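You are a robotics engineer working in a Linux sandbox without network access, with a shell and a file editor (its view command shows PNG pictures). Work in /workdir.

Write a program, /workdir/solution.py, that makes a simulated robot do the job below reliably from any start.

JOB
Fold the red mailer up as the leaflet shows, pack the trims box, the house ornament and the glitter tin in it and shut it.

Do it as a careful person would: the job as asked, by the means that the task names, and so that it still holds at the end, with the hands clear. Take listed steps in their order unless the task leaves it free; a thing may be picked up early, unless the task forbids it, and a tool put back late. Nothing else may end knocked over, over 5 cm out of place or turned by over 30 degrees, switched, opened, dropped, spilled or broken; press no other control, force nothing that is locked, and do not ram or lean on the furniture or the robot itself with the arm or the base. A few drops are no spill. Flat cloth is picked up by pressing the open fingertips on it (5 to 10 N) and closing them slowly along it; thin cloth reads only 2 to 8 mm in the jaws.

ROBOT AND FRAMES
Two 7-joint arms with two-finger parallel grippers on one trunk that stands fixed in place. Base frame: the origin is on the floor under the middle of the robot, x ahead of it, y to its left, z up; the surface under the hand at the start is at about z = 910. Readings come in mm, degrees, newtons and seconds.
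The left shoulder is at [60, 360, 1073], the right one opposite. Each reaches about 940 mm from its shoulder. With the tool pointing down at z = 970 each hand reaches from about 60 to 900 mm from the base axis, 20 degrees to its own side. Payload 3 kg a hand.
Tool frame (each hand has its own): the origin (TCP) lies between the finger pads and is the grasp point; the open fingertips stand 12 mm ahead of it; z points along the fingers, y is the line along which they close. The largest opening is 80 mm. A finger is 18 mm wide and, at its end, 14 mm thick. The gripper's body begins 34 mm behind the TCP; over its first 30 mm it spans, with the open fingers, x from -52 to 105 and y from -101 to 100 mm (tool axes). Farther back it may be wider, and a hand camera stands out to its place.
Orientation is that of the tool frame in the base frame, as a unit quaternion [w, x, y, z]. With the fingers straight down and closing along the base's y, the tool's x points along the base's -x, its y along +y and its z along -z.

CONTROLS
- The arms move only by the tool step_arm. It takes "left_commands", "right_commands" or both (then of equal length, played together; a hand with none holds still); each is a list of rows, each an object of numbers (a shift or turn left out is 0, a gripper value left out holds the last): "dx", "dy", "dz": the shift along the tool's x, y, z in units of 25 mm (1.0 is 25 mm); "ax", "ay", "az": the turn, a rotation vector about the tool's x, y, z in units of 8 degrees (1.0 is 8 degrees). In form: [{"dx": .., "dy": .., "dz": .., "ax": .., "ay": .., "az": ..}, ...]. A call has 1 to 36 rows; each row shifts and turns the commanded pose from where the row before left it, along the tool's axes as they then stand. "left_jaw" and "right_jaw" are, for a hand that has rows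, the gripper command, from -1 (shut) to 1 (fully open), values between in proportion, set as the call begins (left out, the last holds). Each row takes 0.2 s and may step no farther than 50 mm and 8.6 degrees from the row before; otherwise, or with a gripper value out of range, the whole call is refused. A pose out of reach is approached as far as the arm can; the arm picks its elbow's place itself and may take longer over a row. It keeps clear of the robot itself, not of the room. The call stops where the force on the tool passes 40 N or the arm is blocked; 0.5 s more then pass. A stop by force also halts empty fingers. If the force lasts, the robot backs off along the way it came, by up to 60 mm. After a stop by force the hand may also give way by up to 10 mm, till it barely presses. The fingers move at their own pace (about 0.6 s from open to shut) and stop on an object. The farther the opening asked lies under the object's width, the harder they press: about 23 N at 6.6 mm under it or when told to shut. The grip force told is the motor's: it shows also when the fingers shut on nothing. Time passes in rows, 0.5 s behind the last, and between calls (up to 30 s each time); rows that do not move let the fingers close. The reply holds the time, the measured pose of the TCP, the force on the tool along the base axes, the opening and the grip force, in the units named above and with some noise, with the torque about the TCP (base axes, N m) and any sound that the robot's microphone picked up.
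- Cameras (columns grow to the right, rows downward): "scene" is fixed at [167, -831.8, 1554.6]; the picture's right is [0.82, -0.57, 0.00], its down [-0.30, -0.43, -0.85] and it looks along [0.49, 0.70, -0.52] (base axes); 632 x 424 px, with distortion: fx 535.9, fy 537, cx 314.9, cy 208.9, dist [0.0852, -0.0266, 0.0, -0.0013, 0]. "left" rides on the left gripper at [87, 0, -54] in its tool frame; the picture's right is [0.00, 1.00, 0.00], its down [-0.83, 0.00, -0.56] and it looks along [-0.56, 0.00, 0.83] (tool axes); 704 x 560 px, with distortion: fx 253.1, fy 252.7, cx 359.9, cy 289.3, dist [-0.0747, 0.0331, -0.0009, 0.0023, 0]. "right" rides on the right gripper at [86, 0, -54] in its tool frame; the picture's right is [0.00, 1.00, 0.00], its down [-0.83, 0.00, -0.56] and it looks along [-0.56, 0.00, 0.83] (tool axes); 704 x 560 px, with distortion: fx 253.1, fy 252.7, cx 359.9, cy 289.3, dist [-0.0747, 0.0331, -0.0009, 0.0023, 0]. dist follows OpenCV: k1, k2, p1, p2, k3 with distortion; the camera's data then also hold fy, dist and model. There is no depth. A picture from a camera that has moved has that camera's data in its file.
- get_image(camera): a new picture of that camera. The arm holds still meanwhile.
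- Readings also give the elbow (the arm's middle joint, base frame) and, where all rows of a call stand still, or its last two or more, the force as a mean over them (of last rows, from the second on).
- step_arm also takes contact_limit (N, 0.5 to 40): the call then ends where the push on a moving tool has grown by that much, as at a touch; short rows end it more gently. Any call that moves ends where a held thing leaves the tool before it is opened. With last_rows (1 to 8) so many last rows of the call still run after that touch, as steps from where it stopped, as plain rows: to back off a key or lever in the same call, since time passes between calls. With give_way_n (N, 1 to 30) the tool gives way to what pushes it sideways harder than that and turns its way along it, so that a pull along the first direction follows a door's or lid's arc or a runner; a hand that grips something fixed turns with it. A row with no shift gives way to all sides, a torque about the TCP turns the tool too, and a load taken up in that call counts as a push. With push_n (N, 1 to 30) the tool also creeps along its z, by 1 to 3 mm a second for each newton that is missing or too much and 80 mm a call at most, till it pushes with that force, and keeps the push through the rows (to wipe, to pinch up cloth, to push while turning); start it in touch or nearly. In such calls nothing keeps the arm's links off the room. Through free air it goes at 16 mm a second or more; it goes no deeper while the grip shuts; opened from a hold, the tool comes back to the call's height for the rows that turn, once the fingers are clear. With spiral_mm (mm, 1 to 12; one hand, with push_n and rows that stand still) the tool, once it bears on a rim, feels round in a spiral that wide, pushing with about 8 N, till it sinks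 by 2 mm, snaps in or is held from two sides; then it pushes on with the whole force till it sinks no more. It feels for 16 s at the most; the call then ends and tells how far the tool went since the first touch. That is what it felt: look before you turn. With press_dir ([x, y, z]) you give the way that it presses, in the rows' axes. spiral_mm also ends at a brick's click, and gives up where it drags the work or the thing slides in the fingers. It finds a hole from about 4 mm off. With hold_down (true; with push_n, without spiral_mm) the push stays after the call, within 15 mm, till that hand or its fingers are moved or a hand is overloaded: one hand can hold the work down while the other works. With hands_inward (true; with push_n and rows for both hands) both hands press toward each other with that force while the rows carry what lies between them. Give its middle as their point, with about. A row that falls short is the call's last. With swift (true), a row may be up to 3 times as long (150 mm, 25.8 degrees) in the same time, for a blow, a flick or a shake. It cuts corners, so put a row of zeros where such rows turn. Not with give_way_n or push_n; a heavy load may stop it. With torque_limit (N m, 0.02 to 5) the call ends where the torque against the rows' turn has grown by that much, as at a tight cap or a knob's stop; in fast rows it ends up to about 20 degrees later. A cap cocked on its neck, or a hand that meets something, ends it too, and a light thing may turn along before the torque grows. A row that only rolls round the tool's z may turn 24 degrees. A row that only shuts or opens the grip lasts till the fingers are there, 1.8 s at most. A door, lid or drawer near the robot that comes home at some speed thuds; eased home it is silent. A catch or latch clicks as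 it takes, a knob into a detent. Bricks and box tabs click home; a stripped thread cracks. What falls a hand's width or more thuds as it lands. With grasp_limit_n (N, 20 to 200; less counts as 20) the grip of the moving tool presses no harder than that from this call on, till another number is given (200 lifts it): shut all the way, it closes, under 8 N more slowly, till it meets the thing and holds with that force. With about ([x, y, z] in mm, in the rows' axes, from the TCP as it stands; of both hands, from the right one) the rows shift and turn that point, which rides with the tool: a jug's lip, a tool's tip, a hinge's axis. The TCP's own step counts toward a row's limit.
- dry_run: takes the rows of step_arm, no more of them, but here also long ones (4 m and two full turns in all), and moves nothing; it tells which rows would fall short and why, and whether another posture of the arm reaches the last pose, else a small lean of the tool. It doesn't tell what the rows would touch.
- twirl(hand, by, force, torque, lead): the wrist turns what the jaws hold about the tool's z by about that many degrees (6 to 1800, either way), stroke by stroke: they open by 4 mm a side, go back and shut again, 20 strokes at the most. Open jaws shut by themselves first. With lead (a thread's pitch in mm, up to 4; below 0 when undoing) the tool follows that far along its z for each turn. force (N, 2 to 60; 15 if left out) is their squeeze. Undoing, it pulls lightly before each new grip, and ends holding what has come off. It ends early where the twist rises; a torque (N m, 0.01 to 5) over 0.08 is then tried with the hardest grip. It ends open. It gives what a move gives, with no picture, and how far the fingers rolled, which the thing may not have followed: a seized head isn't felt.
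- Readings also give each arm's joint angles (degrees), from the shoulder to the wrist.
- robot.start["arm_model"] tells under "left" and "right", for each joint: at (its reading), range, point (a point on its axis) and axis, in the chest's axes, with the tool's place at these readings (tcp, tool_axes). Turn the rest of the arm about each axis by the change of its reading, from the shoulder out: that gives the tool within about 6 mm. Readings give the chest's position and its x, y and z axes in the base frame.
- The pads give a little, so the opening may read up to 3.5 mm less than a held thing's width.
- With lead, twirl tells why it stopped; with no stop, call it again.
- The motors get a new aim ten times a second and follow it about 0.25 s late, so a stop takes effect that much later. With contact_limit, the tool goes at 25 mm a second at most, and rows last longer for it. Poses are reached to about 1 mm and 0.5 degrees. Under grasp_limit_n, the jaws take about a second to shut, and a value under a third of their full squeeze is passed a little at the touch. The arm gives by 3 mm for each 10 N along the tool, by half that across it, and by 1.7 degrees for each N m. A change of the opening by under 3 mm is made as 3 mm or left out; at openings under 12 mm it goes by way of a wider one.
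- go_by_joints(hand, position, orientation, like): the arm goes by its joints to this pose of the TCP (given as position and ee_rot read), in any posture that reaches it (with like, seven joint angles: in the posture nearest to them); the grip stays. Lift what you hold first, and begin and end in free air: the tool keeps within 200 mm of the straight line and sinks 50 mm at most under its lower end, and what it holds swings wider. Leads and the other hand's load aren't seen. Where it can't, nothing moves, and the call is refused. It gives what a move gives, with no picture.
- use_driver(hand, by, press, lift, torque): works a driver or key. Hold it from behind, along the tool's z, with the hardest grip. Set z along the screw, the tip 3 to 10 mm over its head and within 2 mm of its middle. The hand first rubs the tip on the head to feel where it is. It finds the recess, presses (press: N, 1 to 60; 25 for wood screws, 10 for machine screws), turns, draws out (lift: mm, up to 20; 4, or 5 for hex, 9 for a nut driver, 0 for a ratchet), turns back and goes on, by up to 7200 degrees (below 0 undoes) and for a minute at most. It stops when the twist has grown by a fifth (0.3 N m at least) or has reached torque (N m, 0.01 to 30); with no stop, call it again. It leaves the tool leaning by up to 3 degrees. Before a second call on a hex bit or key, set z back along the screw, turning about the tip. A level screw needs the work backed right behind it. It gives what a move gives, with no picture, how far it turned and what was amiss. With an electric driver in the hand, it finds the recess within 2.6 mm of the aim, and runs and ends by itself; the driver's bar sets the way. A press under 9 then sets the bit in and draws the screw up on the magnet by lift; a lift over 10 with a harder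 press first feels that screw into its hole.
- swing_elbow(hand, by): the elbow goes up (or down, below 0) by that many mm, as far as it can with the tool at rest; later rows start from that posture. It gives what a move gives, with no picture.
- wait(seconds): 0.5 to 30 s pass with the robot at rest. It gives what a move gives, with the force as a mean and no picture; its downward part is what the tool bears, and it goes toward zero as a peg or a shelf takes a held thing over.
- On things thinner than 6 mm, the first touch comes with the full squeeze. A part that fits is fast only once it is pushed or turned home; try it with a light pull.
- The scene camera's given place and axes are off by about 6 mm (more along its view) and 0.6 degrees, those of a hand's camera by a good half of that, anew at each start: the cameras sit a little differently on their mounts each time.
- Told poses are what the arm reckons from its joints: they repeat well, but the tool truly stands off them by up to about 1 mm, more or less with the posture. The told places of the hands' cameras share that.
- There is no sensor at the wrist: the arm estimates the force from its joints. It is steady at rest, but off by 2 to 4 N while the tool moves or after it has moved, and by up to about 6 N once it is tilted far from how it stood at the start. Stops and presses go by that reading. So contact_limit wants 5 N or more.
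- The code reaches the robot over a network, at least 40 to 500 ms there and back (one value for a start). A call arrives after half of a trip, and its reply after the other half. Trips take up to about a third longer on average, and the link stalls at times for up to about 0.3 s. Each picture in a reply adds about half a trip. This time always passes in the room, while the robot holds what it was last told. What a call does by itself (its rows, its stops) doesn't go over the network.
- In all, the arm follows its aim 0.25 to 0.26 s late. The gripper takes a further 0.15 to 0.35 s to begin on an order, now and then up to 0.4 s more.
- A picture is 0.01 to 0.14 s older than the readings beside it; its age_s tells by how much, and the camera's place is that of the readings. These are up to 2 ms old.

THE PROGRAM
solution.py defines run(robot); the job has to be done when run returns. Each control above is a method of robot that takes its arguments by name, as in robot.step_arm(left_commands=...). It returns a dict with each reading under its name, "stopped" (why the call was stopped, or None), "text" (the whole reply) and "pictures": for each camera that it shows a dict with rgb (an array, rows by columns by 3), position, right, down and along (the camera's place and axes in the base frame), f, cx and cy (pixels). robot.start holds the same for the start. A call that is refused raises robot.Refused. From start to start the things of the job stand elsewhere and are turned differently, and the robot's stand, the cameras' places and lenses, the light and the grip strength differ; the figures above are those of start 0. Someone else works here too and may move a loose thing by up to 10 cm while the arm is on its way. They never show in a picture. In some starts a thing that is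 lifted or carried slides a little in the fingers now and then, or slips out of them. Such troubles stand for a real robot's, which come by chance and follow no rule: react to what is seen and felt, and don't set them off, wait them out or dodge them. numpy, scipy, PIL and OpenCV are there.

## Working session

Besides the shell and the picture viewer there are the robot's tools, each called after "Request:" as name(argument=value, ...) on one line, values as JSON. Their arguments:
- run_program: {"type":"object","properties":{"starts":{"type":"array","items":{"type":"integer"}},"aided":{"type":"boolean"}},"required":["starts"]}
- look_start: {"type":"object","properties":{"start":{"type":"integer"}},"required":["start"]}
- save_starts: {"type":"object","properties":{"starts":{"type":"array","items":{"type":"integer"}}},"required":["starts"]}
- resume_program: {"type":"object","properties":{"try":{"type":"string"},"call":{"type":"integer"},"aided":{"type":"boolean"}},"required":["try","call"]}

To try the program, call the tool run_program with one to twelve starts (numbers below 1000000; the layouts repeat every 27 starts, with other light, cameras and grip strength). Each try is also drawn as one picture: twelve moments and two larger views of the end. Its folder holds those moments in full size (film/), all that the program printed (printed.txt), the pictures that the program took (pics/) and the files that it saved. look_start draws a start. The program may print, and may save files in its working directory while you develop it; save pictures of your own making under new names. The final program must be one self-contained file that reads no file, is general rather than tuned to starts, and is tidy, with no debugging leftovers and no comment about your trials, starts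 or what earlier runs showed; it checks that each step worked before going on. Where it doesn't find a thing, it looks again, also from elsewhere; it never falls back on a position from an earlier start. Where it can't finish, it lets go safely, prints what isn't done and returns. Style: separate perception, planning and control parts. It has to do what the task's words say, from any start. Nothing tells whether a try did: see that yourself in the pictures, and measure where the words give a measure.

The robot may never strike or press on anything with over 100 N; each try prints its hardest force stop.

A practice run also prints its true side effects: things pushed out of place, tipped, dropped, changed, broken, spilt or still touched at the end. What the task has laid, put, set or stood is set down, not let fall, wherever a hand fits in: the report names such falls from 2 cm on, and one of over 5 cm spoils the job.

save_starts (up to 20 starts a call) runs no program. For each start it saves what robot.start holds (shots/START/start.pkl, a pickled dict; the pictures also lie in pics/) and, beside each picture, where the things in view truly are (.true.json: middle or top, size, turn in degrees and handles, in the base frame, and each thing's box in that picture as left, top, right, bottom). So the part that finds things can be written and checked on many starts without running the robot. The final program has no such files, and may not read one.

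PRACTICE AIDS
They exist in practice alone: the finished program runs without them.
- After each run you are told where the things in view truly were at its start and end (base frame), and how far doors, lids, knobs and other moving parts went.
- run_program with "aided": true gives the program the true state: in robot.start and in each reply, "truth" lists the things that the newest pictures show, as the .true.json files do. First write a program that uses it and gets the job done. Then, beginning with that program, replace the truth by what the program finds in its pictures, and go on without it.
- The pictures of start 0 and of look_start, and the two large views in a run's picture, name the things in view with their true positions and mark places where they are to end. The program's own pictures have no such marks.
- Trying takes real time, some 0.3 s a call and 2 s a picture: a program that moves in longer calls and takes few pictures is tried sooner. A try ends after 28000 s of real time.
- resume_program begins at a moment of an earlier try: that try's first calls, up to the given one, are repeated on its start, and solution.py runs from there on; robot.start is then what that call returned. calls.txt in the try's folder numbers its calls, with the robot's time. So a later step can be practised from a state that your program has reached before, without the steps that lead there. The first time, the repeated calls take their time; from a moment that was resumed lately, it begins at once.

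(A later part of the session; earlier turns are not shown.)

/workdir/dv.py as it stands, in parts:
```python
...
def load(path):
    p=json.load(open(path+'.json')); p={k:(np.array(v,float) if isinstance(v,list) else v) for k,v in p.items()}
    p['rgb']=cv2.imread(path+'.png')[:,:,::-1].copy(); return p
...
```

```bash
cd /workdir; ls; cat lib.py
```

```text
__pycache__
dv.py
geo.py
last.sh
lib.py
mont.py
pics
runs
seq.py
shots
solution.py
start0
t1.py
view
import numpy as np, time, json, pickle, os, sys
from scipy.spatial.transform import Rotation as Rot
np.set_printoptions(precision=1,suppress=True,linewidth=200)
A=lambda *a: np.array(a,float)
def q2R(q): return Rot.from_quat([q[1],q[2],q[3],q[0]]).as_matrix()
def rot(axis,deg): 
    axis=np.asarray(axis,float); return Rot.from_rotvec(axis/np.linalg.norm(axis)*np.radians(deg)).as_matrix()
Rx=lambda a:rot([1,0,0],a); Ry=lambda a:rot([0,1,0],a); Rz=lambda a:rot([0,0,1],a)
DOWN=np.diag([-1.,1,-1])
def T(p=(0,0,0),R=np.eye(3)):
    M=np.eye(4); M[:3,:3]=R; M[:3,3]=p; return M
def inv(M): return T(-M[:3,:3].T@M[:3,3],M[:3,:3].T)
def ang(Ra,Rb): return np.degrees(np.linalg.norm(Rot.from_matrix(Ra.T@Rb).as_rotvec()))
def interp(a,b,step=40,turn=7.5):
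    rv=Rot.from_matrix(a[:3,:3].T@b[:3,:3]).as_rotvec(); d=b[:3,3]-a[:3,3]
    n=int(max(1,np.ceil(np.linalg.norm(d)/step-1e-6),np.ceil(np.degrees(np.linalg.norm(rv))/turn-1e-6)))
    return [T(a[:3,3]+d*k/n,a[:3,:3]@Rot.from_rotvec(rv*k/n).as_matrix()) for k in range(1,n+1)]
def row(a,b):
    d=a[:3,:3].T@(b[:3,3]-a[:3,3])/25; r=np.degrees(Rot.from_matrix(a[:3,:3].T@b[:3,:3]).as_rotvec())/8
    return dict(zip(['dx','dy','dz','ax','ay','az'],map(float,np.r_[d,r])))
_log=[]
def log(*a):
    if not _log: _log.append(open('log.txt','w'))
    print(*a,file=_log[0],flush=True)
class Bot:
    def __init__(s,robot):
        s.r=robot; s.s=robot.start; s.cmd={h:s.pose(h) for h in ('left','right')}; s.tr={}; s.note(s.s); s.n=0
    def note(s,r):
        for t in r.get('truth') or []: s.tr[t['name']]=t
        s.last=r.get('truth') or []
    def pose(s,h): return T(s.s[h+'_position'],q2R(s.s[h+'_ee_rot']))
    def force(s,h): return np.array(s.s[h+'_force'])
    def go(s,left=None,right=None,step=40,turn=7.5,jl=None,jr=None,say=None,sync=False,check=True,**o):
        P={}
        for h,w in (('left',left),('right',right)):
            if w is None: continue
            if isinstance(w,np.ndarray) and w.ndim==2: w=[w]
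            cur=s.cmd[h]; P[h]=[]
            for x in w: P[h]+=interp(cur,x,step,turn); cur=x
        n=max(map(len,P.values()))
        for h in P: P[h]+= [P[h][-1]]*(n-len(P[h]))
        for i in range(0,n,36):
            kw=dict(o)
            for h in P:
                seq=[s.cmd[h]]+P[h][i:i+36]; kw[h+'_commands']=[row(a,b) for a,b in zip(seq,seq[1:])]; s.cmd[h]=seq[-1]
            if check:
                d=s.r.dry_run(**{k:v for k,v in kw.items() if k.endswith('_commands')}); s.n+=1
                if d['text']!='every row is in reach': log('DRY',say,d['text'])
                if d['text']!='every row is in reach': raise RuntimeError('reach')
            if jl is not None: kw['left_jaw']=jl/40-1
            if jr is not None: kw['right_jaw']=jr/40-1
            s.s=s.r.step_arm(**kw); s.note(s.s); s.n+=1
            extra=[l for l in s.s['text'].split('\n') if not l.startswith(('stops so','t:','left_','right_','chest','left joints','right joints','truth'))]
            if say is not None or s.s['stopped'] or extra:
                log(f"#{s.n} t={s.s['t']} {say}",*[f"{h[0]} p{s.pose(h)[:3,3]} e{s.pose(h)[:3,3]-s.cmd[h][:3,3]} {ang(s.pose(h)[:3,:3],s.cmd[h][:3,:3]):.1f} F{s.force(h)} w{s.s[h+'_gripper_width']}" for h in P],'STOP' if s.s['stopped'] else '',*[e[:90] for e in extra if 'by as much as was asked' not in e])
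            if s.s['stopped'] or sync:
                for h in P: s.cmd[h]=s.pose(h)
                if s.s['stopped'] and 'contact_limit' not in o: raise RuntimeError(s.s['stopped'])
                if s.s['stopped']: break
        return s.s['stopped']
    def pic(s,cam):
        r=s.r.get_image(camera=cam); s.note(r); s.n+=1; return r['pictures'][cam]
    def mailer(s):
        m=s.tr['red mailer']; return T([m['centre'][0],m['centre'][1],910],Rz(m['yaw']))
    def angles(s):
        log('   ',' '.join(sorted(''.join(w[0] for w in t['name'][11:].split())+'='+str(t['now']) for t in s.last if 'now' in t and 'mailer' in t['name'] and abs(t['now'])>1.5)),[(t['centre'],t['yaw'],t['tilt']) for t in s.last if t['name']=='red mailer'])
def tool(tip,z,x,at=(0,0,12)):
    """tool pose with point `at` (tool frame) at tip, z along z, x near x"""
    z=np.array(z,float); z/=np.linalg.norm(z); x=np.array(x,float); x-=z*(x@z); x/=np.linalg.norm(x)
    R=np.c_[x,np.cross(z,x),z]; return T(np.array(tip,float)-R@np.array(at,float),R)
def up(M,d): return T([0,0,d])@M

def lean(psi,a=0,b=0):
    c,s=np.cos(np.radians(psi)),np.sin(np.radians(psi))
    return np.array([[c,s,0],[s,-c,0],[0,0,-1]])@Ry(-a)@Rx(b)
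def at(p,R,pt=(0,0,12)): return T(np.array(p,float)-R@np.array(pt,float),R)
def mv(M,d): return T(d)@M
def pdir(H,d): return [float(x) for x in H[:3,:3].T@np.array(d,float)]
def press(b,h,H,n=28,jaw=None,high=50):
    b.go(**{h:[up(H,high),up(H,3)]},**({'j'+h[0]:jaw} if jaw is not None else {}))
    o=dict(push_n=n,press_dir=pdir(H,[0,0,-1]),hold_down=True,check=False)
    b.go(**{h:[b.cmd[h]]*6},**o)
    f=b.force(h)[:2]
    b.go(**{h:[mv(b.cmd[h],np.r_[f*.3,0])]*2},say='press',**o)
    return np.r_[f*.3,0]
def unpress(b,h,back=(0,0,0),d=20):
    for i in range(3):
        try: return b.go(**{h:[mv(b.cmd[h],A(0,0,9)-back),mv(b.cmd[h],A(0,0,d+9)-back)]},step=3,check=False,sync=True)
        except RuntimeError: back=A(0,0,0)
def touch(b,h,d=A(0,0,-1),depth=10,lim=7):
    b.go(**{h:mv(b.cmd[h],d*depth)},step=1,contact_limit=lim,check=False)
    return b.pose(h)
def bite(b,h,P,inward,path,n=8,normal=None,sink=.5):
    """P: pose with the pad 4 mm off the edge, on the table; path: (inward, up) offsets. returns dz, edge offset"""
    b.go(**{h:[up(P,20),up(P,4)]}); C=touch(b,h); dz=C[2,3]-P[2,3]; P=up(P,dz)
    b.go(**{h:[P]*2},check=False)
    o=dict(push_n=n,press_dir=pdir(P,inward if normal is None else normal),check=False)
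    b.go(**{h:[up(P,-sink*min(1,k/6)) for k in range(1,11)]},**o); log(inv(P)@b.pose(h)@[0,0,0,1]); E=b.pose(h); d0=(E-P)[:3,3]@inward; f0=b.force(h)
    b.go(**{h:[mv(P,A(0,0,z-sink)+inward*f) for f,z in path]},**o); d1=(b.pose(h)-P)[:3,3]@inward-path[-1][0]
    log('bite dz %.1f edge %.1f top %.1f'%(dz,d0,d1),f0,b.force(h)); b.angles()
    b.go(**{h:[mv(b.cmd[h],-inward*(path[-1][0]+12))]},step=3,check=False,sync=True); b.angles()
    b.go(**{h:mv(P,inward*(min(d0,d1)-5))},step=8,check=False)
    return dz,d0-4,d1-4
def swing(L,angles): return [(L-L*np.cos(np.radians(t)),L*np.sin(np.radians(t))) for t in angles]
def mirror(P,s=-1): return P if s>0 else np.diag([-1.,1,1,1])@P@np.diag([1.,-1,1,1])
```

```bash
cd /workdir; cat seq.py; cat solution.py; cat geo.py; cat last.sh; cat dv.py
```

```text
from lib import *
def arc(th,L,ov,push):
    """(out, up) of the pad's lower edge relative to the hinge for a panel of length L at angle th"""
    a=np.radians(th)
    if th<=90: return L*np.cos(a)+1.5*np.sin(a)-push, 1.5+L*np.sin(a)-1.5*np.cos(a)-ov
    return (L-ov)*np.cos(a)+1.5*np.sin(a), 1.5+(L-ov)*np.sin(a)-1.5*np.cos(a)
def front(th,ov,push,u=80):
    o,z=arc(th,66.5,ov,push); return at([u,-54.1-o,z],lean(np.interp(th,[35,60],[3,0]),25,3),(9,40,12))
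def back(th,ov,push,u=109):
    o,z=arc(th,158.5,ov,push); return at([u,54.1+o,z],lean(np.interp(th,[35,60],[-25,0]),np.interp(th,[35,60],[14,27]),-3),(9,-40,12))
HF=at([-58,25,3],lean(-90,-15),(-9,0,12))
HB=at([-50,0,3],lean(-90,-8),(-9,0,12))
HS=at([-185,0,3],lean(180,15),(9,0,12))
def s_front(b,M):
    V=M[:3,1]; F=lambda *a:M@front(*a)
    b.go(left=up(M@HF,120),right=up(F(0,-.8,-5),60),say='above')
    k=press(b,'left',M@HF,30); b.pic('right')
    dz,d,d1=bite(b,'right',F(0,-.8,-4),V,swing(66.5,np.r_[1:16:1.5,16:31:2]),n=12)
    F=lambda *a:mv(M@front(*a),A(0,0,dz)+V*(d1-1.5))
    b.go(right=F(10,10,2.5),step=1.5,say='in'); b.angles()
    b.go(right=[F(t,10,np.interp(t,[25,50],[2.5,0])) for t in np.r_[11:30:2,30:61:3]],say='60'); b.angles()
    b.go(right=[F(t,np.interp(t,[60,90],[10,12]),0) for t in np.arange(60,136,5)],say='135'); b.angles()
    for t in (140,143,146): b.go(right=[F(t,12,0)]*3,say=str(t)); b.angles()
    b.go(right=[F(t,12,-3) for t in np.arange(140,64,-5)],say='back'); b.angles()
    b.go(right=mv(b.cmd['right'],A(0,0,80)+M[:3,0]*60))
    unpress(b,'left',k); b.pic('right'); b.angles()
def s_move(b,M,N):
    G=at([40,-62,48],lean(0,0,9),(0,0,0))
    b.go(left=at([480,330,1120],DOWN)); b.go(right=[up(M@G,70),M@G],jr=36,say='at wall')
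    b.go(right=[b.cmd['right']]*4,jr=0,check=False,say='grip')
    b.go(right=N@G,step=10,turn=3,say='moved'); b.go(right=[b.cmd['right']]*3,jr=30,check=False); b.go(right=up(N@G,90)); b.pic('right'); b.angles()
def s_back(b,M):
    V=M[:3,1]; B=lambda *a:M@mirror(back(*a))
    b.go(right=up(M@mirror(HB),90),jr=80); b.go(left=up(B(0,-.8,-5),50),say='above')
    k=press(b,'right',M@mirror(HB),25); b.pic('left')
    dz,d,d1=bite(b,'left',B(0,-.8,-4),-V,swing(158.5,np.r_[.5:6:.7,6:38:1.5]),n=7,normal=M[:3,:3]@A(.26,-.966,0),sink=2)
    B=lambda *a:mv(M@mirror(back(*a)),A(0,0,dz)-V*(d-.5))
    unpress(b,'right',k,90)
    b.go(right=up(M@mirror(HS),70)); k=press(b,'right',M@mirror(HS),25,jaw=60)
    b.go(left=B(6,12,1),step=2,say='in'); b.angles()
    b.go(left=[B(t,12,np.interp(t,[20,45],[1,0])) for t in np.r_[7:30:1.5,30:61:3]],say='60'); b.angles()
    b.go(left=[B(t,np.interp(t,[60,90],[12,16]),0) for t in np.arange(60,136,4)],say='135'); b.angles()
    for t in (142,149,155,160): b.go(left=[B(t,16,0)]*3,step=8,say=str(t)); b.angles()
    b.go(left=[B(t,16,-3) for t in np.arange(155,60,-5)],say='back'); b.angles()
    b.go(left=mv(b.cmd['left'],A(0,0,30)-M[:3,0]*80)); b.pic('left'); b.angles()
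import sys; sys.path.insert(0,'/workdir')
from seq import *
def run(robot):
    b=Bot(robot); b.pic('right'); s_back(b,b.mailer())
"""dev only: blank model, hand model, arm kinematics"""
import numpy as np, pickle, cv2
from scipy.spatial import ConvexHull
from lib import *
def mir(P): return [(-u,v) for u,v in P]
def flip(P): return [(u,-v) for u,v in P]
EAR=[(94.9,56),(143,56),(143,104.5),(118,118.5),(94.9,120)]
WING=[(86.7,125),(105,130),(122,141),(135,154),(144,168),(144,200),(89,220),(86.7,220)]
PAN={'base':(None,None,None,[(-98.3,-54.1),(98.3,-54.1),(98.3,54.1),(-98.3,54.1)]),
 'fw':('base',(0,-54.1),(-1,0),[(-94.9,-54.1),(94.9,-54.1),(94.9,-120.6),(-94.9,-120.6)]),
 'bw':('base',(0,54.1),(1,0),[(-94.9,54.1),(94.9,54.1),(94.9,122.1),(-94.9,122.1)]),
 'l':('bw',(0,122.1),(1,0),[(-86.7,122.1),(86.7,122.1),(86.7,226),(-86.7,226)]),
 'tf':('l',(0,226),(1,0),[(-82,226),(82,226),(82,270),(76,281),(65,287),(-65,287),(-76,281),(-82,270)])}
for s,n in ((1,'r'),(-1,'l')):
    f=(lambda P:P) if s>0 else mir
    PAN[n+'fe']=('fw',(s*94.9,0),(0,-s),f(flip(EAR))); PAN[n+'be']=('bw',(s*94.9,0),(0,-s),f(EAR))
    PAN[n+'lw']=('l',(s*86.7,0),(0,-s),f(WING))
    PAN[n+'ow']=('base',(s*98.3,0),(0,-s),f([(98.3,-54.3),(166.2,-54.3),(166.2,54.3),(98.3,54.3)]))
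    PAN[n+'wt']=(n+'ow',(s*166.2,0),(0,-s),f([(166.2,-51),(173.1,-51),(173.1,51),(166.2,51)]))
    PAN[n+'iw']=(n+'wt',(s*173.1,0),(0,-s),f([(173.1,-50.5),(239,-47),(239,47),(173.1,50.5)]))
def frames(ang):
    F={'base':np.eye(4)}
    for n,(p,h,ax,_) in PAN.items():
        if p: 
            c=A(h[0],h[1],1.5); R=rot([ax[0],ax[1],0],ang.get(n,0)); F[n]=F[p]@T(c-R@c,R)
    return F
def _samp(P,d=3.):
    P=np.array(P,float); o=[]
    for a,b in zip(P,np.roll(P,-1,0)):
        n=int(np.linalg.norm(b-a)/2)+1; o+=[a+(b-a)*k/n for k in range(n)]
    g=np.stack(np.meshgrid(np.arange(P[:,0].min(),P[:,0].max(),d),np.arange(P[:,1].min(),P[:,1].max(),d)),-1).reshape(-1,2)
    g=[x for x in g if cv2.pointPolygonTest(P.astype(np.float32),tuple(map(float,x)),False)>0]
    Q=np.array(o+g); return np.c_[Q,np.full(len(Q),1.5),np.ones(len(Q))].T
SAMP={n:_samp(v[3]) for n,v in PAN.items()}
def boxp(x,y,z): return [(a,b,c) for a in x for b in y for c in z]
def cyl(r,z,c=(0,0)): return [(c[0]+r*np.cos(a),c[1]+r*np.sin(a),k) for a in np.arange(0,6.28,.5236) for k in z]
def hull(P): 
    P=np.array(P,float); return P,np.unique(ConvexHull(P).equations.round(5),axis=0)
FIX={'body':hull(boxp((-32,32),(-101,101),(-45,-85))+boxp((-22,22),(-101,101),(-34,))+boxp((-32,32),(-70,70),(-100,))),
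 'cam':hull([(x,y,z) for x,z in((97,-46),(106,-60),(77,-59),(85,-82),(30,-70),(30,-100)) for y in(-22,22)]),
 'l7':hull(cyl(46,(-100,-160))),'pilot':hull(boxp((-90,-30),(-25,25),(-110,-150)))}
from functools import lru_cache
@lru_cache(None)
def hand(w):
    H=dict(FIX)
    for s,n in((1,'f+'),(-1,'f-')):
        H[n]=hull(boxp((-9,9),(s*w/2,s*(w/2+14)),(12,-8))); H[n+'b']=hull(boxp((-9,9),(s*w/2,s*(w/2+14)),(-8,))+boxp((-10.5,10.5),(s*(w/2+2),s*(w/2+26)),(-34,)))
    return H
def clear(M,w,ang,skip=(),table=True):
    """M: tool pose in mailer frame; returns {(part,panel):distance} for close pairs"""
    F=frames(ang); Mi=inv(M); out={}
    for n,S in SAMP.items():
        Q=(Mi@F[n]@S)
        for h,(P,E) in hand(w).items():
            d=(E@Q).max(0).min()-1.5
            if (h,n) not in skip and not (h[0]=='f' and ('f',n) in skip): out[(h,n)]=d
    if table:
        for h,(P,E) in hand(w).items():
            if ('f','table') in skip and h[0]=='f': continue
            out[(h,'table')]=(P@M[2,:3]).min()+M[2,3]
    return out
def worst(c,k=3,lim=15): return ' '.join(f'{a}/{b}:{d:.0f}' for (a,b),d in sorted(c.items(),key=lambda x:x[1])[:k] if d<lim)
def handhand(Ma,wa,Mb,wb):
    best=1e9
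    for X,wx,Y,wy in((Ma,wa,Mb,wb),(Mb,wb,Ma,wa)):
        Q=inv(Y)@X@cloud(wx)
        for h,(P,E) in hand(wy).items(): best=min(best,(E@Q).max(0).min())
    return best
@lru_cache(None)
def cloud(w):
    o=[]
    for h,(P,E) in hand(w).items():
        for i in range(len(P)):
            for j in range(i):
                for t in np.linspace(0,1,5): o.append(P[i]*t+P[j]*(1-t))
    o=np.unique(np.round(np.array(o)/3)*3,axis=0); return np.c_[o,np.ones(len(o))].T
_st=pickle.load(open('/workdir/shots/2/start.pkl','rb'))
class Arm:
    def __init__(s,h,st=_st):
        m=st['arm_model'][h]; s.h=h; s.q0=np.array(m['at']); s.rng=np.array(m['range']); c=np.array(st['chest position'])
        s.p=np.array(m['point'])+c; s.a=np.array(m['axis']); s.a/=np.linalg.norm(s.a,axis=1)[:,None]
        U,_,V=np.linalg.svd(np.array(m['tool_axes']).T); s.M=T(np.array(m['tcp'])+c,U@V)
        s.K=[np.array([[0,-a[2],a[1]],[a[2],0,-a[0]],[-a[1],a[0],0]]) for a in s.a]
    def fk(s,q):
        R=np.eye(3); t=np.zeros(3); P=[];Ax=[]
        for i,d in enumerate(np.radians(q-s.q0)):
            P.append(R@s.p[i]+t); Ax.append(R@s.a[i]); K=s.K[i]; r=np.eye(3)+np.sin(d)*K+(1-np.cos(d))*K@K
            t=t+R@(s.p[i]-r@s.p[i]); R=R@r
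        return T(t,R)@s.M,np.array(P),np.array(Ax)
    def ik(s,M,q=None,pref=None,it=60):
        q=(s.q0 if q is None else q).copy(); mid=s.rng.mean(1) 
        for k in range(it):
            C,P,Ax=s.fk(q); e=np.r_[(M[:3,3]-C[:3,3])/300,Rot.from_matrix(M[:3,:3]@C[:3,:3].T).as_rotvec()]
            n=np.linalg.norm(e)
            if n<1e-3 and k>it//3: break
            J=np.r_[np.cross(Ax,C[:3,3]-P).T/300,Ax.T]; Ji=J.T@np.linalg.inv(J@J.T+1e-3*np.eye(6))
            g=np.radians((np.clip(q,s.rng[:,0]+25,s.rng[:,1]-25)-q))*.5; g[2]+=-np.radians(q[2])*.05
            dq=Ji@(e*min(1,.4/n))+(np.eye(7)-Ji@J)@g*(k<it*.7)
            q=np.clip(q+np.degrees(dq),s.rng[:,0],s.rng[:,1])
        return q,n<5e-3
    def margin(s,q): return np.minimum(q-s.rng[:,0],s.rng[:,1]-q).min()
    def solve(s,M,q=None):
        best=None
        for q7 in ([None] if q is not None else [-150,-45,60]):
            q0=q if q is not None else np.r_[s.q0[:6],q7]
            x,ok=s.ik(M,q0)
            if ok and(best is None or s.margin(x)>s.margin(best)): best=x
        return best
ARM={h:Arm(h) for h in('left','right')}
def lean(psi,a=0,b=0):
    """hand pointing down, camera towards azimuth psi, then the hand's top leans a deg towards the camera side and b deg towards tool +y"""
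    c,s=np.cos(np.radians(psi)),np.sin(np.radians(psi))
    return np.array([[c,s,0],[s,-c,0],[0,0,-1]])@Ry(-a)@Rx(b)
def at(p,R,pt=(0,0,12)): return T(np.array(p,float)-R@np.array(pt,float),R)
def draw(ang,hands,views=((0,90),(-90,0),(0,0),(-50,30)),out='view/a.png',s=1.0):
    F=frames(ang); ims=[]
    for az,el in views:
        V=Rx(-(90-el))@Rz(-az); im=np.full((420,520,3),255,np.uint8)
        pr=lambda P:((np.array(P)-[0,30,70])@V.T)[:,:2]*[s,-s]+[260,210]
        for n,v in PAN.items():
            P=np.array([F[n]@[u,w,1.5,1] for u,w in v[3]])[:,:3]; cv2.polylines(im,[pr(P).astype(int)],True,(0,0,200),1)
        for M,w in hands:
            for h,(P,E) in hand(w).items(): cv2.polylines(im,[cv2.convexHull(pr(P@M[:3,:3].T+M[:3,3]).astype(np.int32))],True,(90,60,0),1)
        ims.append(im)
    from mont import mont; mont(ims,out,2)
if __name__=='__main__':
    for h in ARM: print(ARM[h].fk(np.array(_st[h+'_joint angles']))[0][:3,3],_st[h+'_position'])
    print(lean(180).round(2), lean(180,20).round(2), lean(180,0,20).round(2))
    print(ARM['right'].solve(at([620,-50,915],lean(270))))
    draw(dict(fw=80,bw=80,rfe=70,rbe=60,low=50,lwt=30,liw=30,rlw=40,tf=30),[(at([120,20,30],lean(0,30)),20)])
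d=$(ls -d /workdir/runs/* | sort -V | tail -1); echo $d; tail -n ${2:-200} $d/log.txt | cut -c1-${1:-200}; tail -4 $d/printed.txt | cut -c1-300
import json,cv2,numpy as np
from mont import mont
def load(path):
    p=json.load(open(path+'.json')); p={k:(np.array(v,float) if isinstance(v,list) else v) for k,v in p.items()}
    p['rgb']=cv2.imread(path+'.png')[:,:,::-1].copy(); return p
def project(p,P):
    d=np.asarray(P,float)-p['position']
    z=d@p['along']; z=np.where(z>1,z,np.nan); x=d@p['right']/z; y=d@p['down']/z
    k1,k2,p1,p2,k3=p['dist']; r2=x*x+y*y; g=1+k1*r2+k2*r2*r2+k3*r2**3
    xd=x*g+2*p1*x*y+p2*(r2+2*x*x); yd=y*g+p1*(r2+2*y*y)+2*p2*x*y
    return np.stack([p['cx']+p['f']*xd,p['cy']+p['fy']*yd],-1)
def ortho(p,c,yaw,ur,vr,z,s=2):
    u=np.arange(ur[0]*s,ur[1]*s)/s; v=np.arange(vr[1]*s,vr[0]*s,-1)/s
    U,V=np.meshgrid(u,v); a=np.radians(yaw)
    P=np.stack([c[0]+U*np.cos(a)-V*np.sin(a),c[1]+U*np.sin(a)+V*np.cos(a),np.full(U.shape,z)],-1)
    m=np.nan_to_num(project(p,P),nan=-1).astype(np.float32)
    return cv2.remap(p['rgb'],m[...,0],m[...,1],cv2.INTER_CUBIC)[:,:,::-1].copy()
def grid(im,ur,vr,s,step=20):
    for u in range(int(np.ceil(ur[0]/step))*step,ur[1],step):
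        x=int((u-ur[0])*s); im[::4,x]=(255,255,0); cv2.putText(im,str(u),(x+1,12),0,0.4,(0,255,255),1)
    for v in range(int(np.ceil(vr[0]/step))*step+step,vr[1],step):
        y=int((vr[1]-v)*s); im[y,::4]=(255,255,0); cv2.putText(im,str(v),(0,y-2),0,0.4,(0,255,255),1)
    return im
```

View /workdir/start0/pics/000_scene.png

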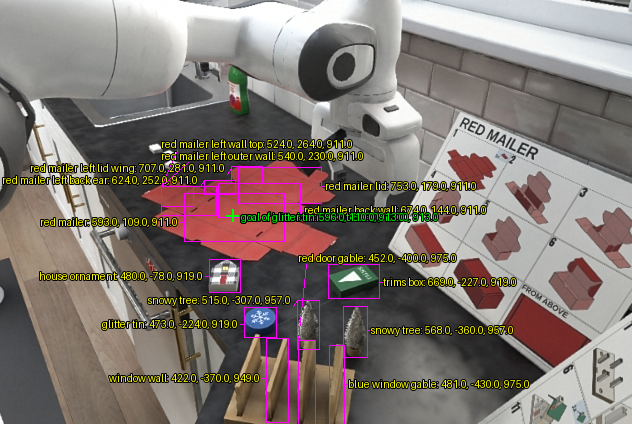

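```bash
cd /workdir; ls runs/033_start2 runs/033_start2/*/ view | head -100; cat runs/033_start2/log.txt; cat runs/032_start2/log.txt | cut -c1-200; ls runs/032_start2
```

```text
runs/033_start2:
calls.txt
film
film.png
log.txt
pics
printed.txt
solution.py

runs/033_start2/film/:
00_75s.png
01_81s.png
02_87s.png
03_94s.png
04_101s.png
05_108s.png
06_123s.png
07_132s.png
08_142s.png
09_150s.png
10_162s.png
11_165s.png

runs/033_start2/pics/:
060_right.json
060_right.png
071_left.json
071_left.png
114_left.json
114_left.png

view:
a.png
b.png
#5 t=85.2 above l p[778.4 216.  977.3] e[0.2 2.4 0.7] 0.3 F[-1.7  1.2 -0.6] w80.0 
#9 t=90.8 press r p[587.1  75.7 926. ] e[ 2.6  1.4 -3.1] 0.8 F[ 0.7  2.  23. ] w80.0 
#13 t=96.9 None l p[777.2 216.4 926.8] e[-0.   2.8  6.2] 0.5 F[-2.   1.1  0. ] w80.0 STOP
[ 1.  -3.8 -0.1  1. ]
bite dz 0.2 edge 3.8 top 18.3 [9.5 2.1 4.2] [-1.1  0.3 -2. ]
    fw=80.4 [([594.0, 126.0, 911.0], -90.0, 0)]
    fw=80.4 [([594.0, 126.0, 911.0], -90.0, 0)]
#25 t=133.0 press r p[595.  -53.8 926.6] e[ 3.   0.3 -3.3] 0.3 F[ 0.   1.7 23.6] w60.5 
#27 t=135.2 in l p[772.2 212.9 931. ] e[ 0.  -0.7  0.4] 0.1 F[-0.2  0.1 -0.3] w80.0 
     [([594.0, 126.0, 912.0], -90.0, 0)]
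#29 t=141.9 60 l p[ 689.3  232.9 1053.7] e[-0.7 -0.5  0.9] 0.3 F[-1.1 -1.8 -0.4] w80.0 
     [([594.0, 126.0, 912.0], -90.0, 0)]
#31 t=147.2 135 l p[ 514.9  233.6 1035.3] e[-0.3  0.2  0.1] 0.3 F[ 0.   0.3 -0.4] w80.0 
    fw=80.4 [([594.0, 126.0, 912.0], -90.0, 0)]
#33 t=149.7 142 l p[ 498.   233.  1017.7] e[-0.1 -0.4  0.5] 0.3 F[-1.1  0.2  0. ] w80.0 
    fw=80.4 [([594.0, 126.0, 912.0], -90.0, 0)]
#35 t=152.2 149 l p[ 487.7  233.7 1003. ] e[-0.4  0.3  0. ] 0.3 F[-0.6 -0.6  1.7] w80.0 
    fw=80.4 [([594.0, 126.0, 912.0], -90.0, 0)]
#37 t=154.5 155 l p[481.1 233.6 991.6] e[0.1 0.2 1.7] 0.5 F[-1.2 -1.8  5.1] w79.8 
    fw=78.9 [([594.0, 126.0, 912.0], -90.0, 0)]
#39 t=156.8 160 l p[476.7 234.1 986.2] e[0.6 0.7 7.8] 1.9 F[-6.  -0.8 19.6] w78.9 
    fw=74.8 riw=1.6 row=-3.2 [([594.0, 126.0, 913.0], -90.0, 1)]
#41 t=161.9 back l p[ 680.6  232.7 1055.7] e[-0.2 -0.7  0.4] 0.2 F[-3.5  1.  -1.5] w80.0 
     [([594.0, 126.0, 912.0], -90.0, 0)]
    fw=78.1 [([594.0, 126.0, 912.0], -90.0, 0)]
#9 t=90.9 press r p[587.2  76.1 926. ] e[ 3.1  1.9 -3.1] 0.7 F[-0.3  2.  23.1] w80.0 
#12 t=97.0 None l p[777.7 216.4 927.1] e[0.1 2.8 6.5] 0.6 F[-3.   0.5 -0.4] w79.8 STOP
5 2 in [108.  213.6   1.4] o4.9 F[4.2 4.  3. ] [0.0, -0.0, -0.0]
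     up [108.3 212.8   9.3] o13.3 F[ 3.6  4.8 -2.4] [2.1, 1.1, 0.8]
#18 t=109.3 None l p[778.  213.2 926.9] e[ 0.4 -0.4  6.3] 0.5 F[-0.6  0.8 -0.4] w80.0 STOP
8 0.6 in [108.7 212.9   1.4] o4.6 F[6.9 3.3 4.2] [0.0, 0.0, 0.8]
     up [110.6 210.2  10.2] o14.4 F[ 6.5  4.8 -0.7] [2.5, 1.4, 1.1]
#24 t=124.5 None l p[777.6 213.4 927.2] e[-0.  -0.2  6.6] 0.4 F[ 0.  -1.4  1.5] w79.8 STOP
8 2 in [107.4 211.5   1.4] o4.9 F[6.  2.4 3.3] [0.0, -0.0, 0.7]
     up [107.6 210.4  10.2] o14.4 F[ 8.4  2.5 -2.1] [2.4, 1.4, 1.2]
#30 t=136.8 None l p[778.2 213.8 926.7] e[0.6 0.2 6.1] 0.4 F[-2.5  1.3  0.2] w80.0 STOP
11 2 in [106.6 211.3   1.1] o4.3 F[12.1  4.6  3.4] [0.0, -0.0, 0.7]
     up [107.2 210.1  11.1] o14.8 F[ 7.8  4.  -1.1] [2.5, 1.8, 1.2]
#36 t=149.4 None l p[769.3 255.2 925.5] e[-0.3 -0.1  8.4] 0.4 F[-1.6  0.8  0.9] w74.1 STOP
5 2 in [119.4 205.7   1. ] o1.5 F[2.5 3.3 1.2] [0.0, -0.0, -0.0]
     up [119.5 205.1  11.8] o12.4 F[ 2.8  1.6 -1.7] [2.7, 1.6, 1.6]
#42 t=161.7 None l p[769.8 254.4 925.5] e[ 0.2 -0.9  8.4] 0.2 F[-1.6  0.   2.4] w73.8 STOP
8 0.6 in [119.7 204.7   1.3] o1.5 F[ 7.4  3.4 -0.5] [0.0, -0.0, -0.0]
     up [120.3 203.8  12. ] o12.3 F[ 7.7  5.2 -0.7] [2.5, 2.1, 1.9]
#48 t=176.5 None l p[768.7 255.4 925.5] e[-0.9  0.1  8.4] 0.5 F[-3.4  0.9  1.4] w74.3 STOP
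8 2 in [119.5 204.6   1.5] o1.5 F[6.4 3.8 4.7] [0.0, -0.0, -0.0]
     up [119.8 203.4  12.9] o13.0 F[ 7.   5.3 -1.4] [2.5, 2.4, 1.6]
#54 t=188.5 None l p[769.6 255.1 925.7] e[-0.  -0.2  8.6] 0.5 F[-0.8 -1.1  1.8] w74.3 STOP
11 2 in [120.  204.1   2.1] o2.1 F[10.4  3.4  3.9] [0.0, -0.0, -0.0]
     up [120.8 202.5  11.9] o12.5 F[ 9.   6.1 -0.2] [2.1, 2.4, 1.8]
calls.txt
film
film.png
log.txt
pics
printed.txt
solution.py
```

View /workdir/runs/033_start2/film.png

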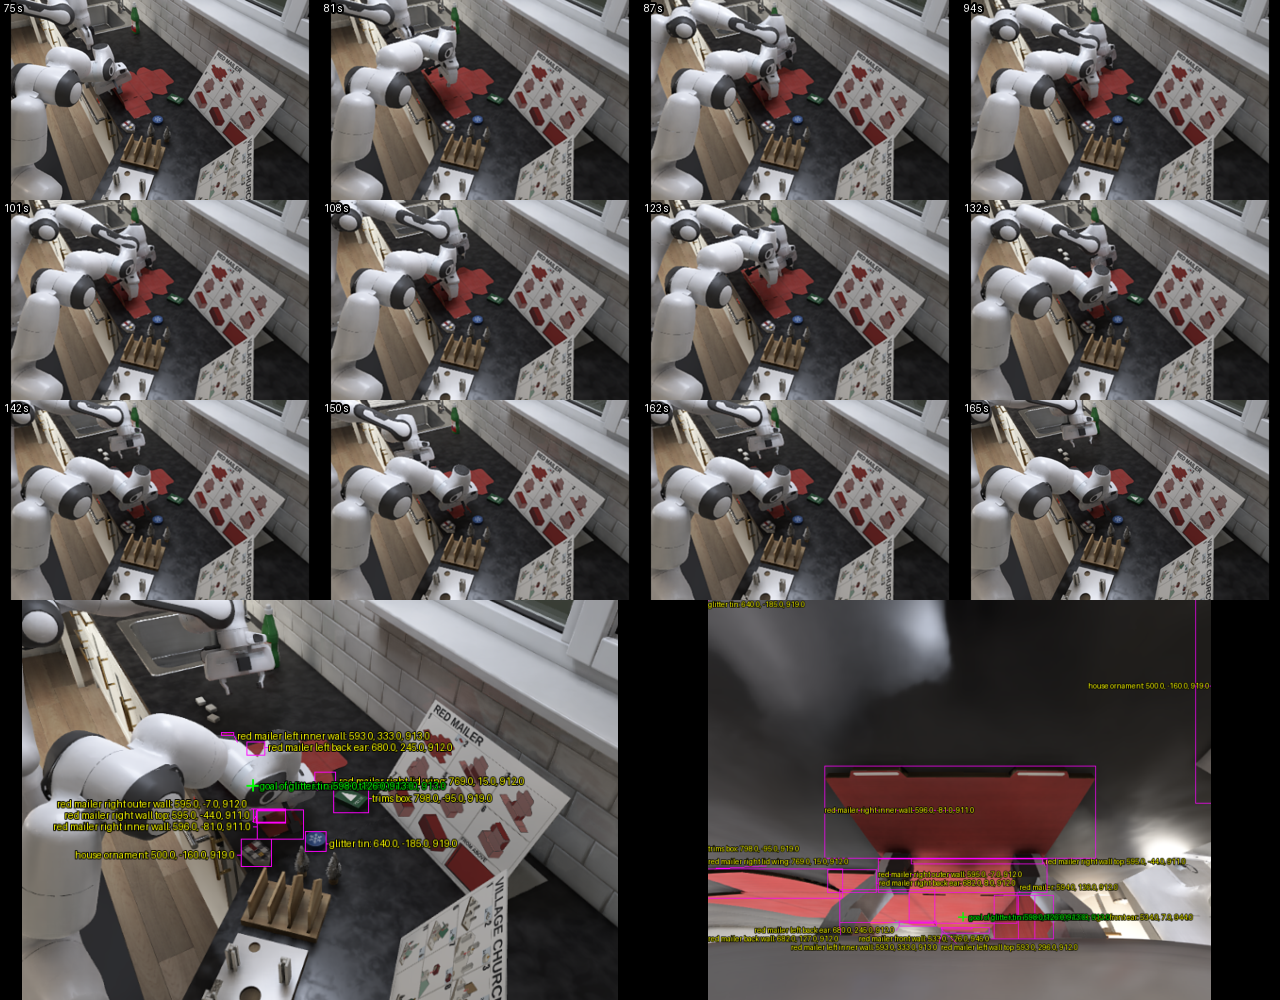

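```bash
cd /workdir; cat runs/032_start2/solution.py; python3 - <<'E'
import json
for t in json.load(open('shots/2/pics/000_scene.true.json')) if True else []:
    print(t)
E
```

```text
import sys; sys.path.insert(0,'/workdir')
from seq import *
def run(robot):
    b=Bot(robot); b.pic('right'); M=b.mailer(); V=M[:3,1]; h='left'
    H=M@mirror(HB); b.go(right=up(H,90),jr=80); b.go(left=M@mirror(at([109,217,60],lean(-25,14,-3),(9,-40,12))))
    press(b,'right',H,25); b.pic(h)
    def rep():
        Q=mirror(inv(M)@b.pose(h)); return f"{(Q@[*pt,1])[:3]} o{(Q@[pt[0],-pt[1],12,1])[2]:.1f} F{b.force(h)} "+str([b.tr['red mailer '+n]['now'] for n in('back wall','lid','left lid wing') if 'red mailer '+n in b.tr])
    for p,R,pt,d,w in(([109,217,.8],lean(-25,14,-3),(9,-40,12),(-.34,-.94,0),80),([121,212.5,.2],lean(0,-3,-.7),(-9,-37,12),(-.3,-.95,0),74)):
      for n,rate in((5,2),(8,.6),(8,2),(11,2)):
        P=M@mirror(at(p,R,pt)); d1=M[:3,:3]@(A(*d)*[-1,1,1])
        b.go(**{h:[up(P,12),up(P,4)]},jl=w,check=False); C=touch(b,h); dz=C[2,3]-P[2,3]; P=up(P,dz-.5)
        b.go(**{h:[P]*2},check=False)
        o=dict(push_n=n,press_dir=pdir(P,d1),check=False)
        b.go(**{h:[up(P,-.25*n*min(1,k/6)) for k in range(1,11)]},**o); log(n,rate,'in',rep())
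        b.go(**{h:up(P,10)},step=rate,**o); log('     up',rep())
        b.go(**{h:[mv(b.cmd[h],-d1*15+A(0,0,5))]},step=5,check=False,sync=True)
time_s
things
```

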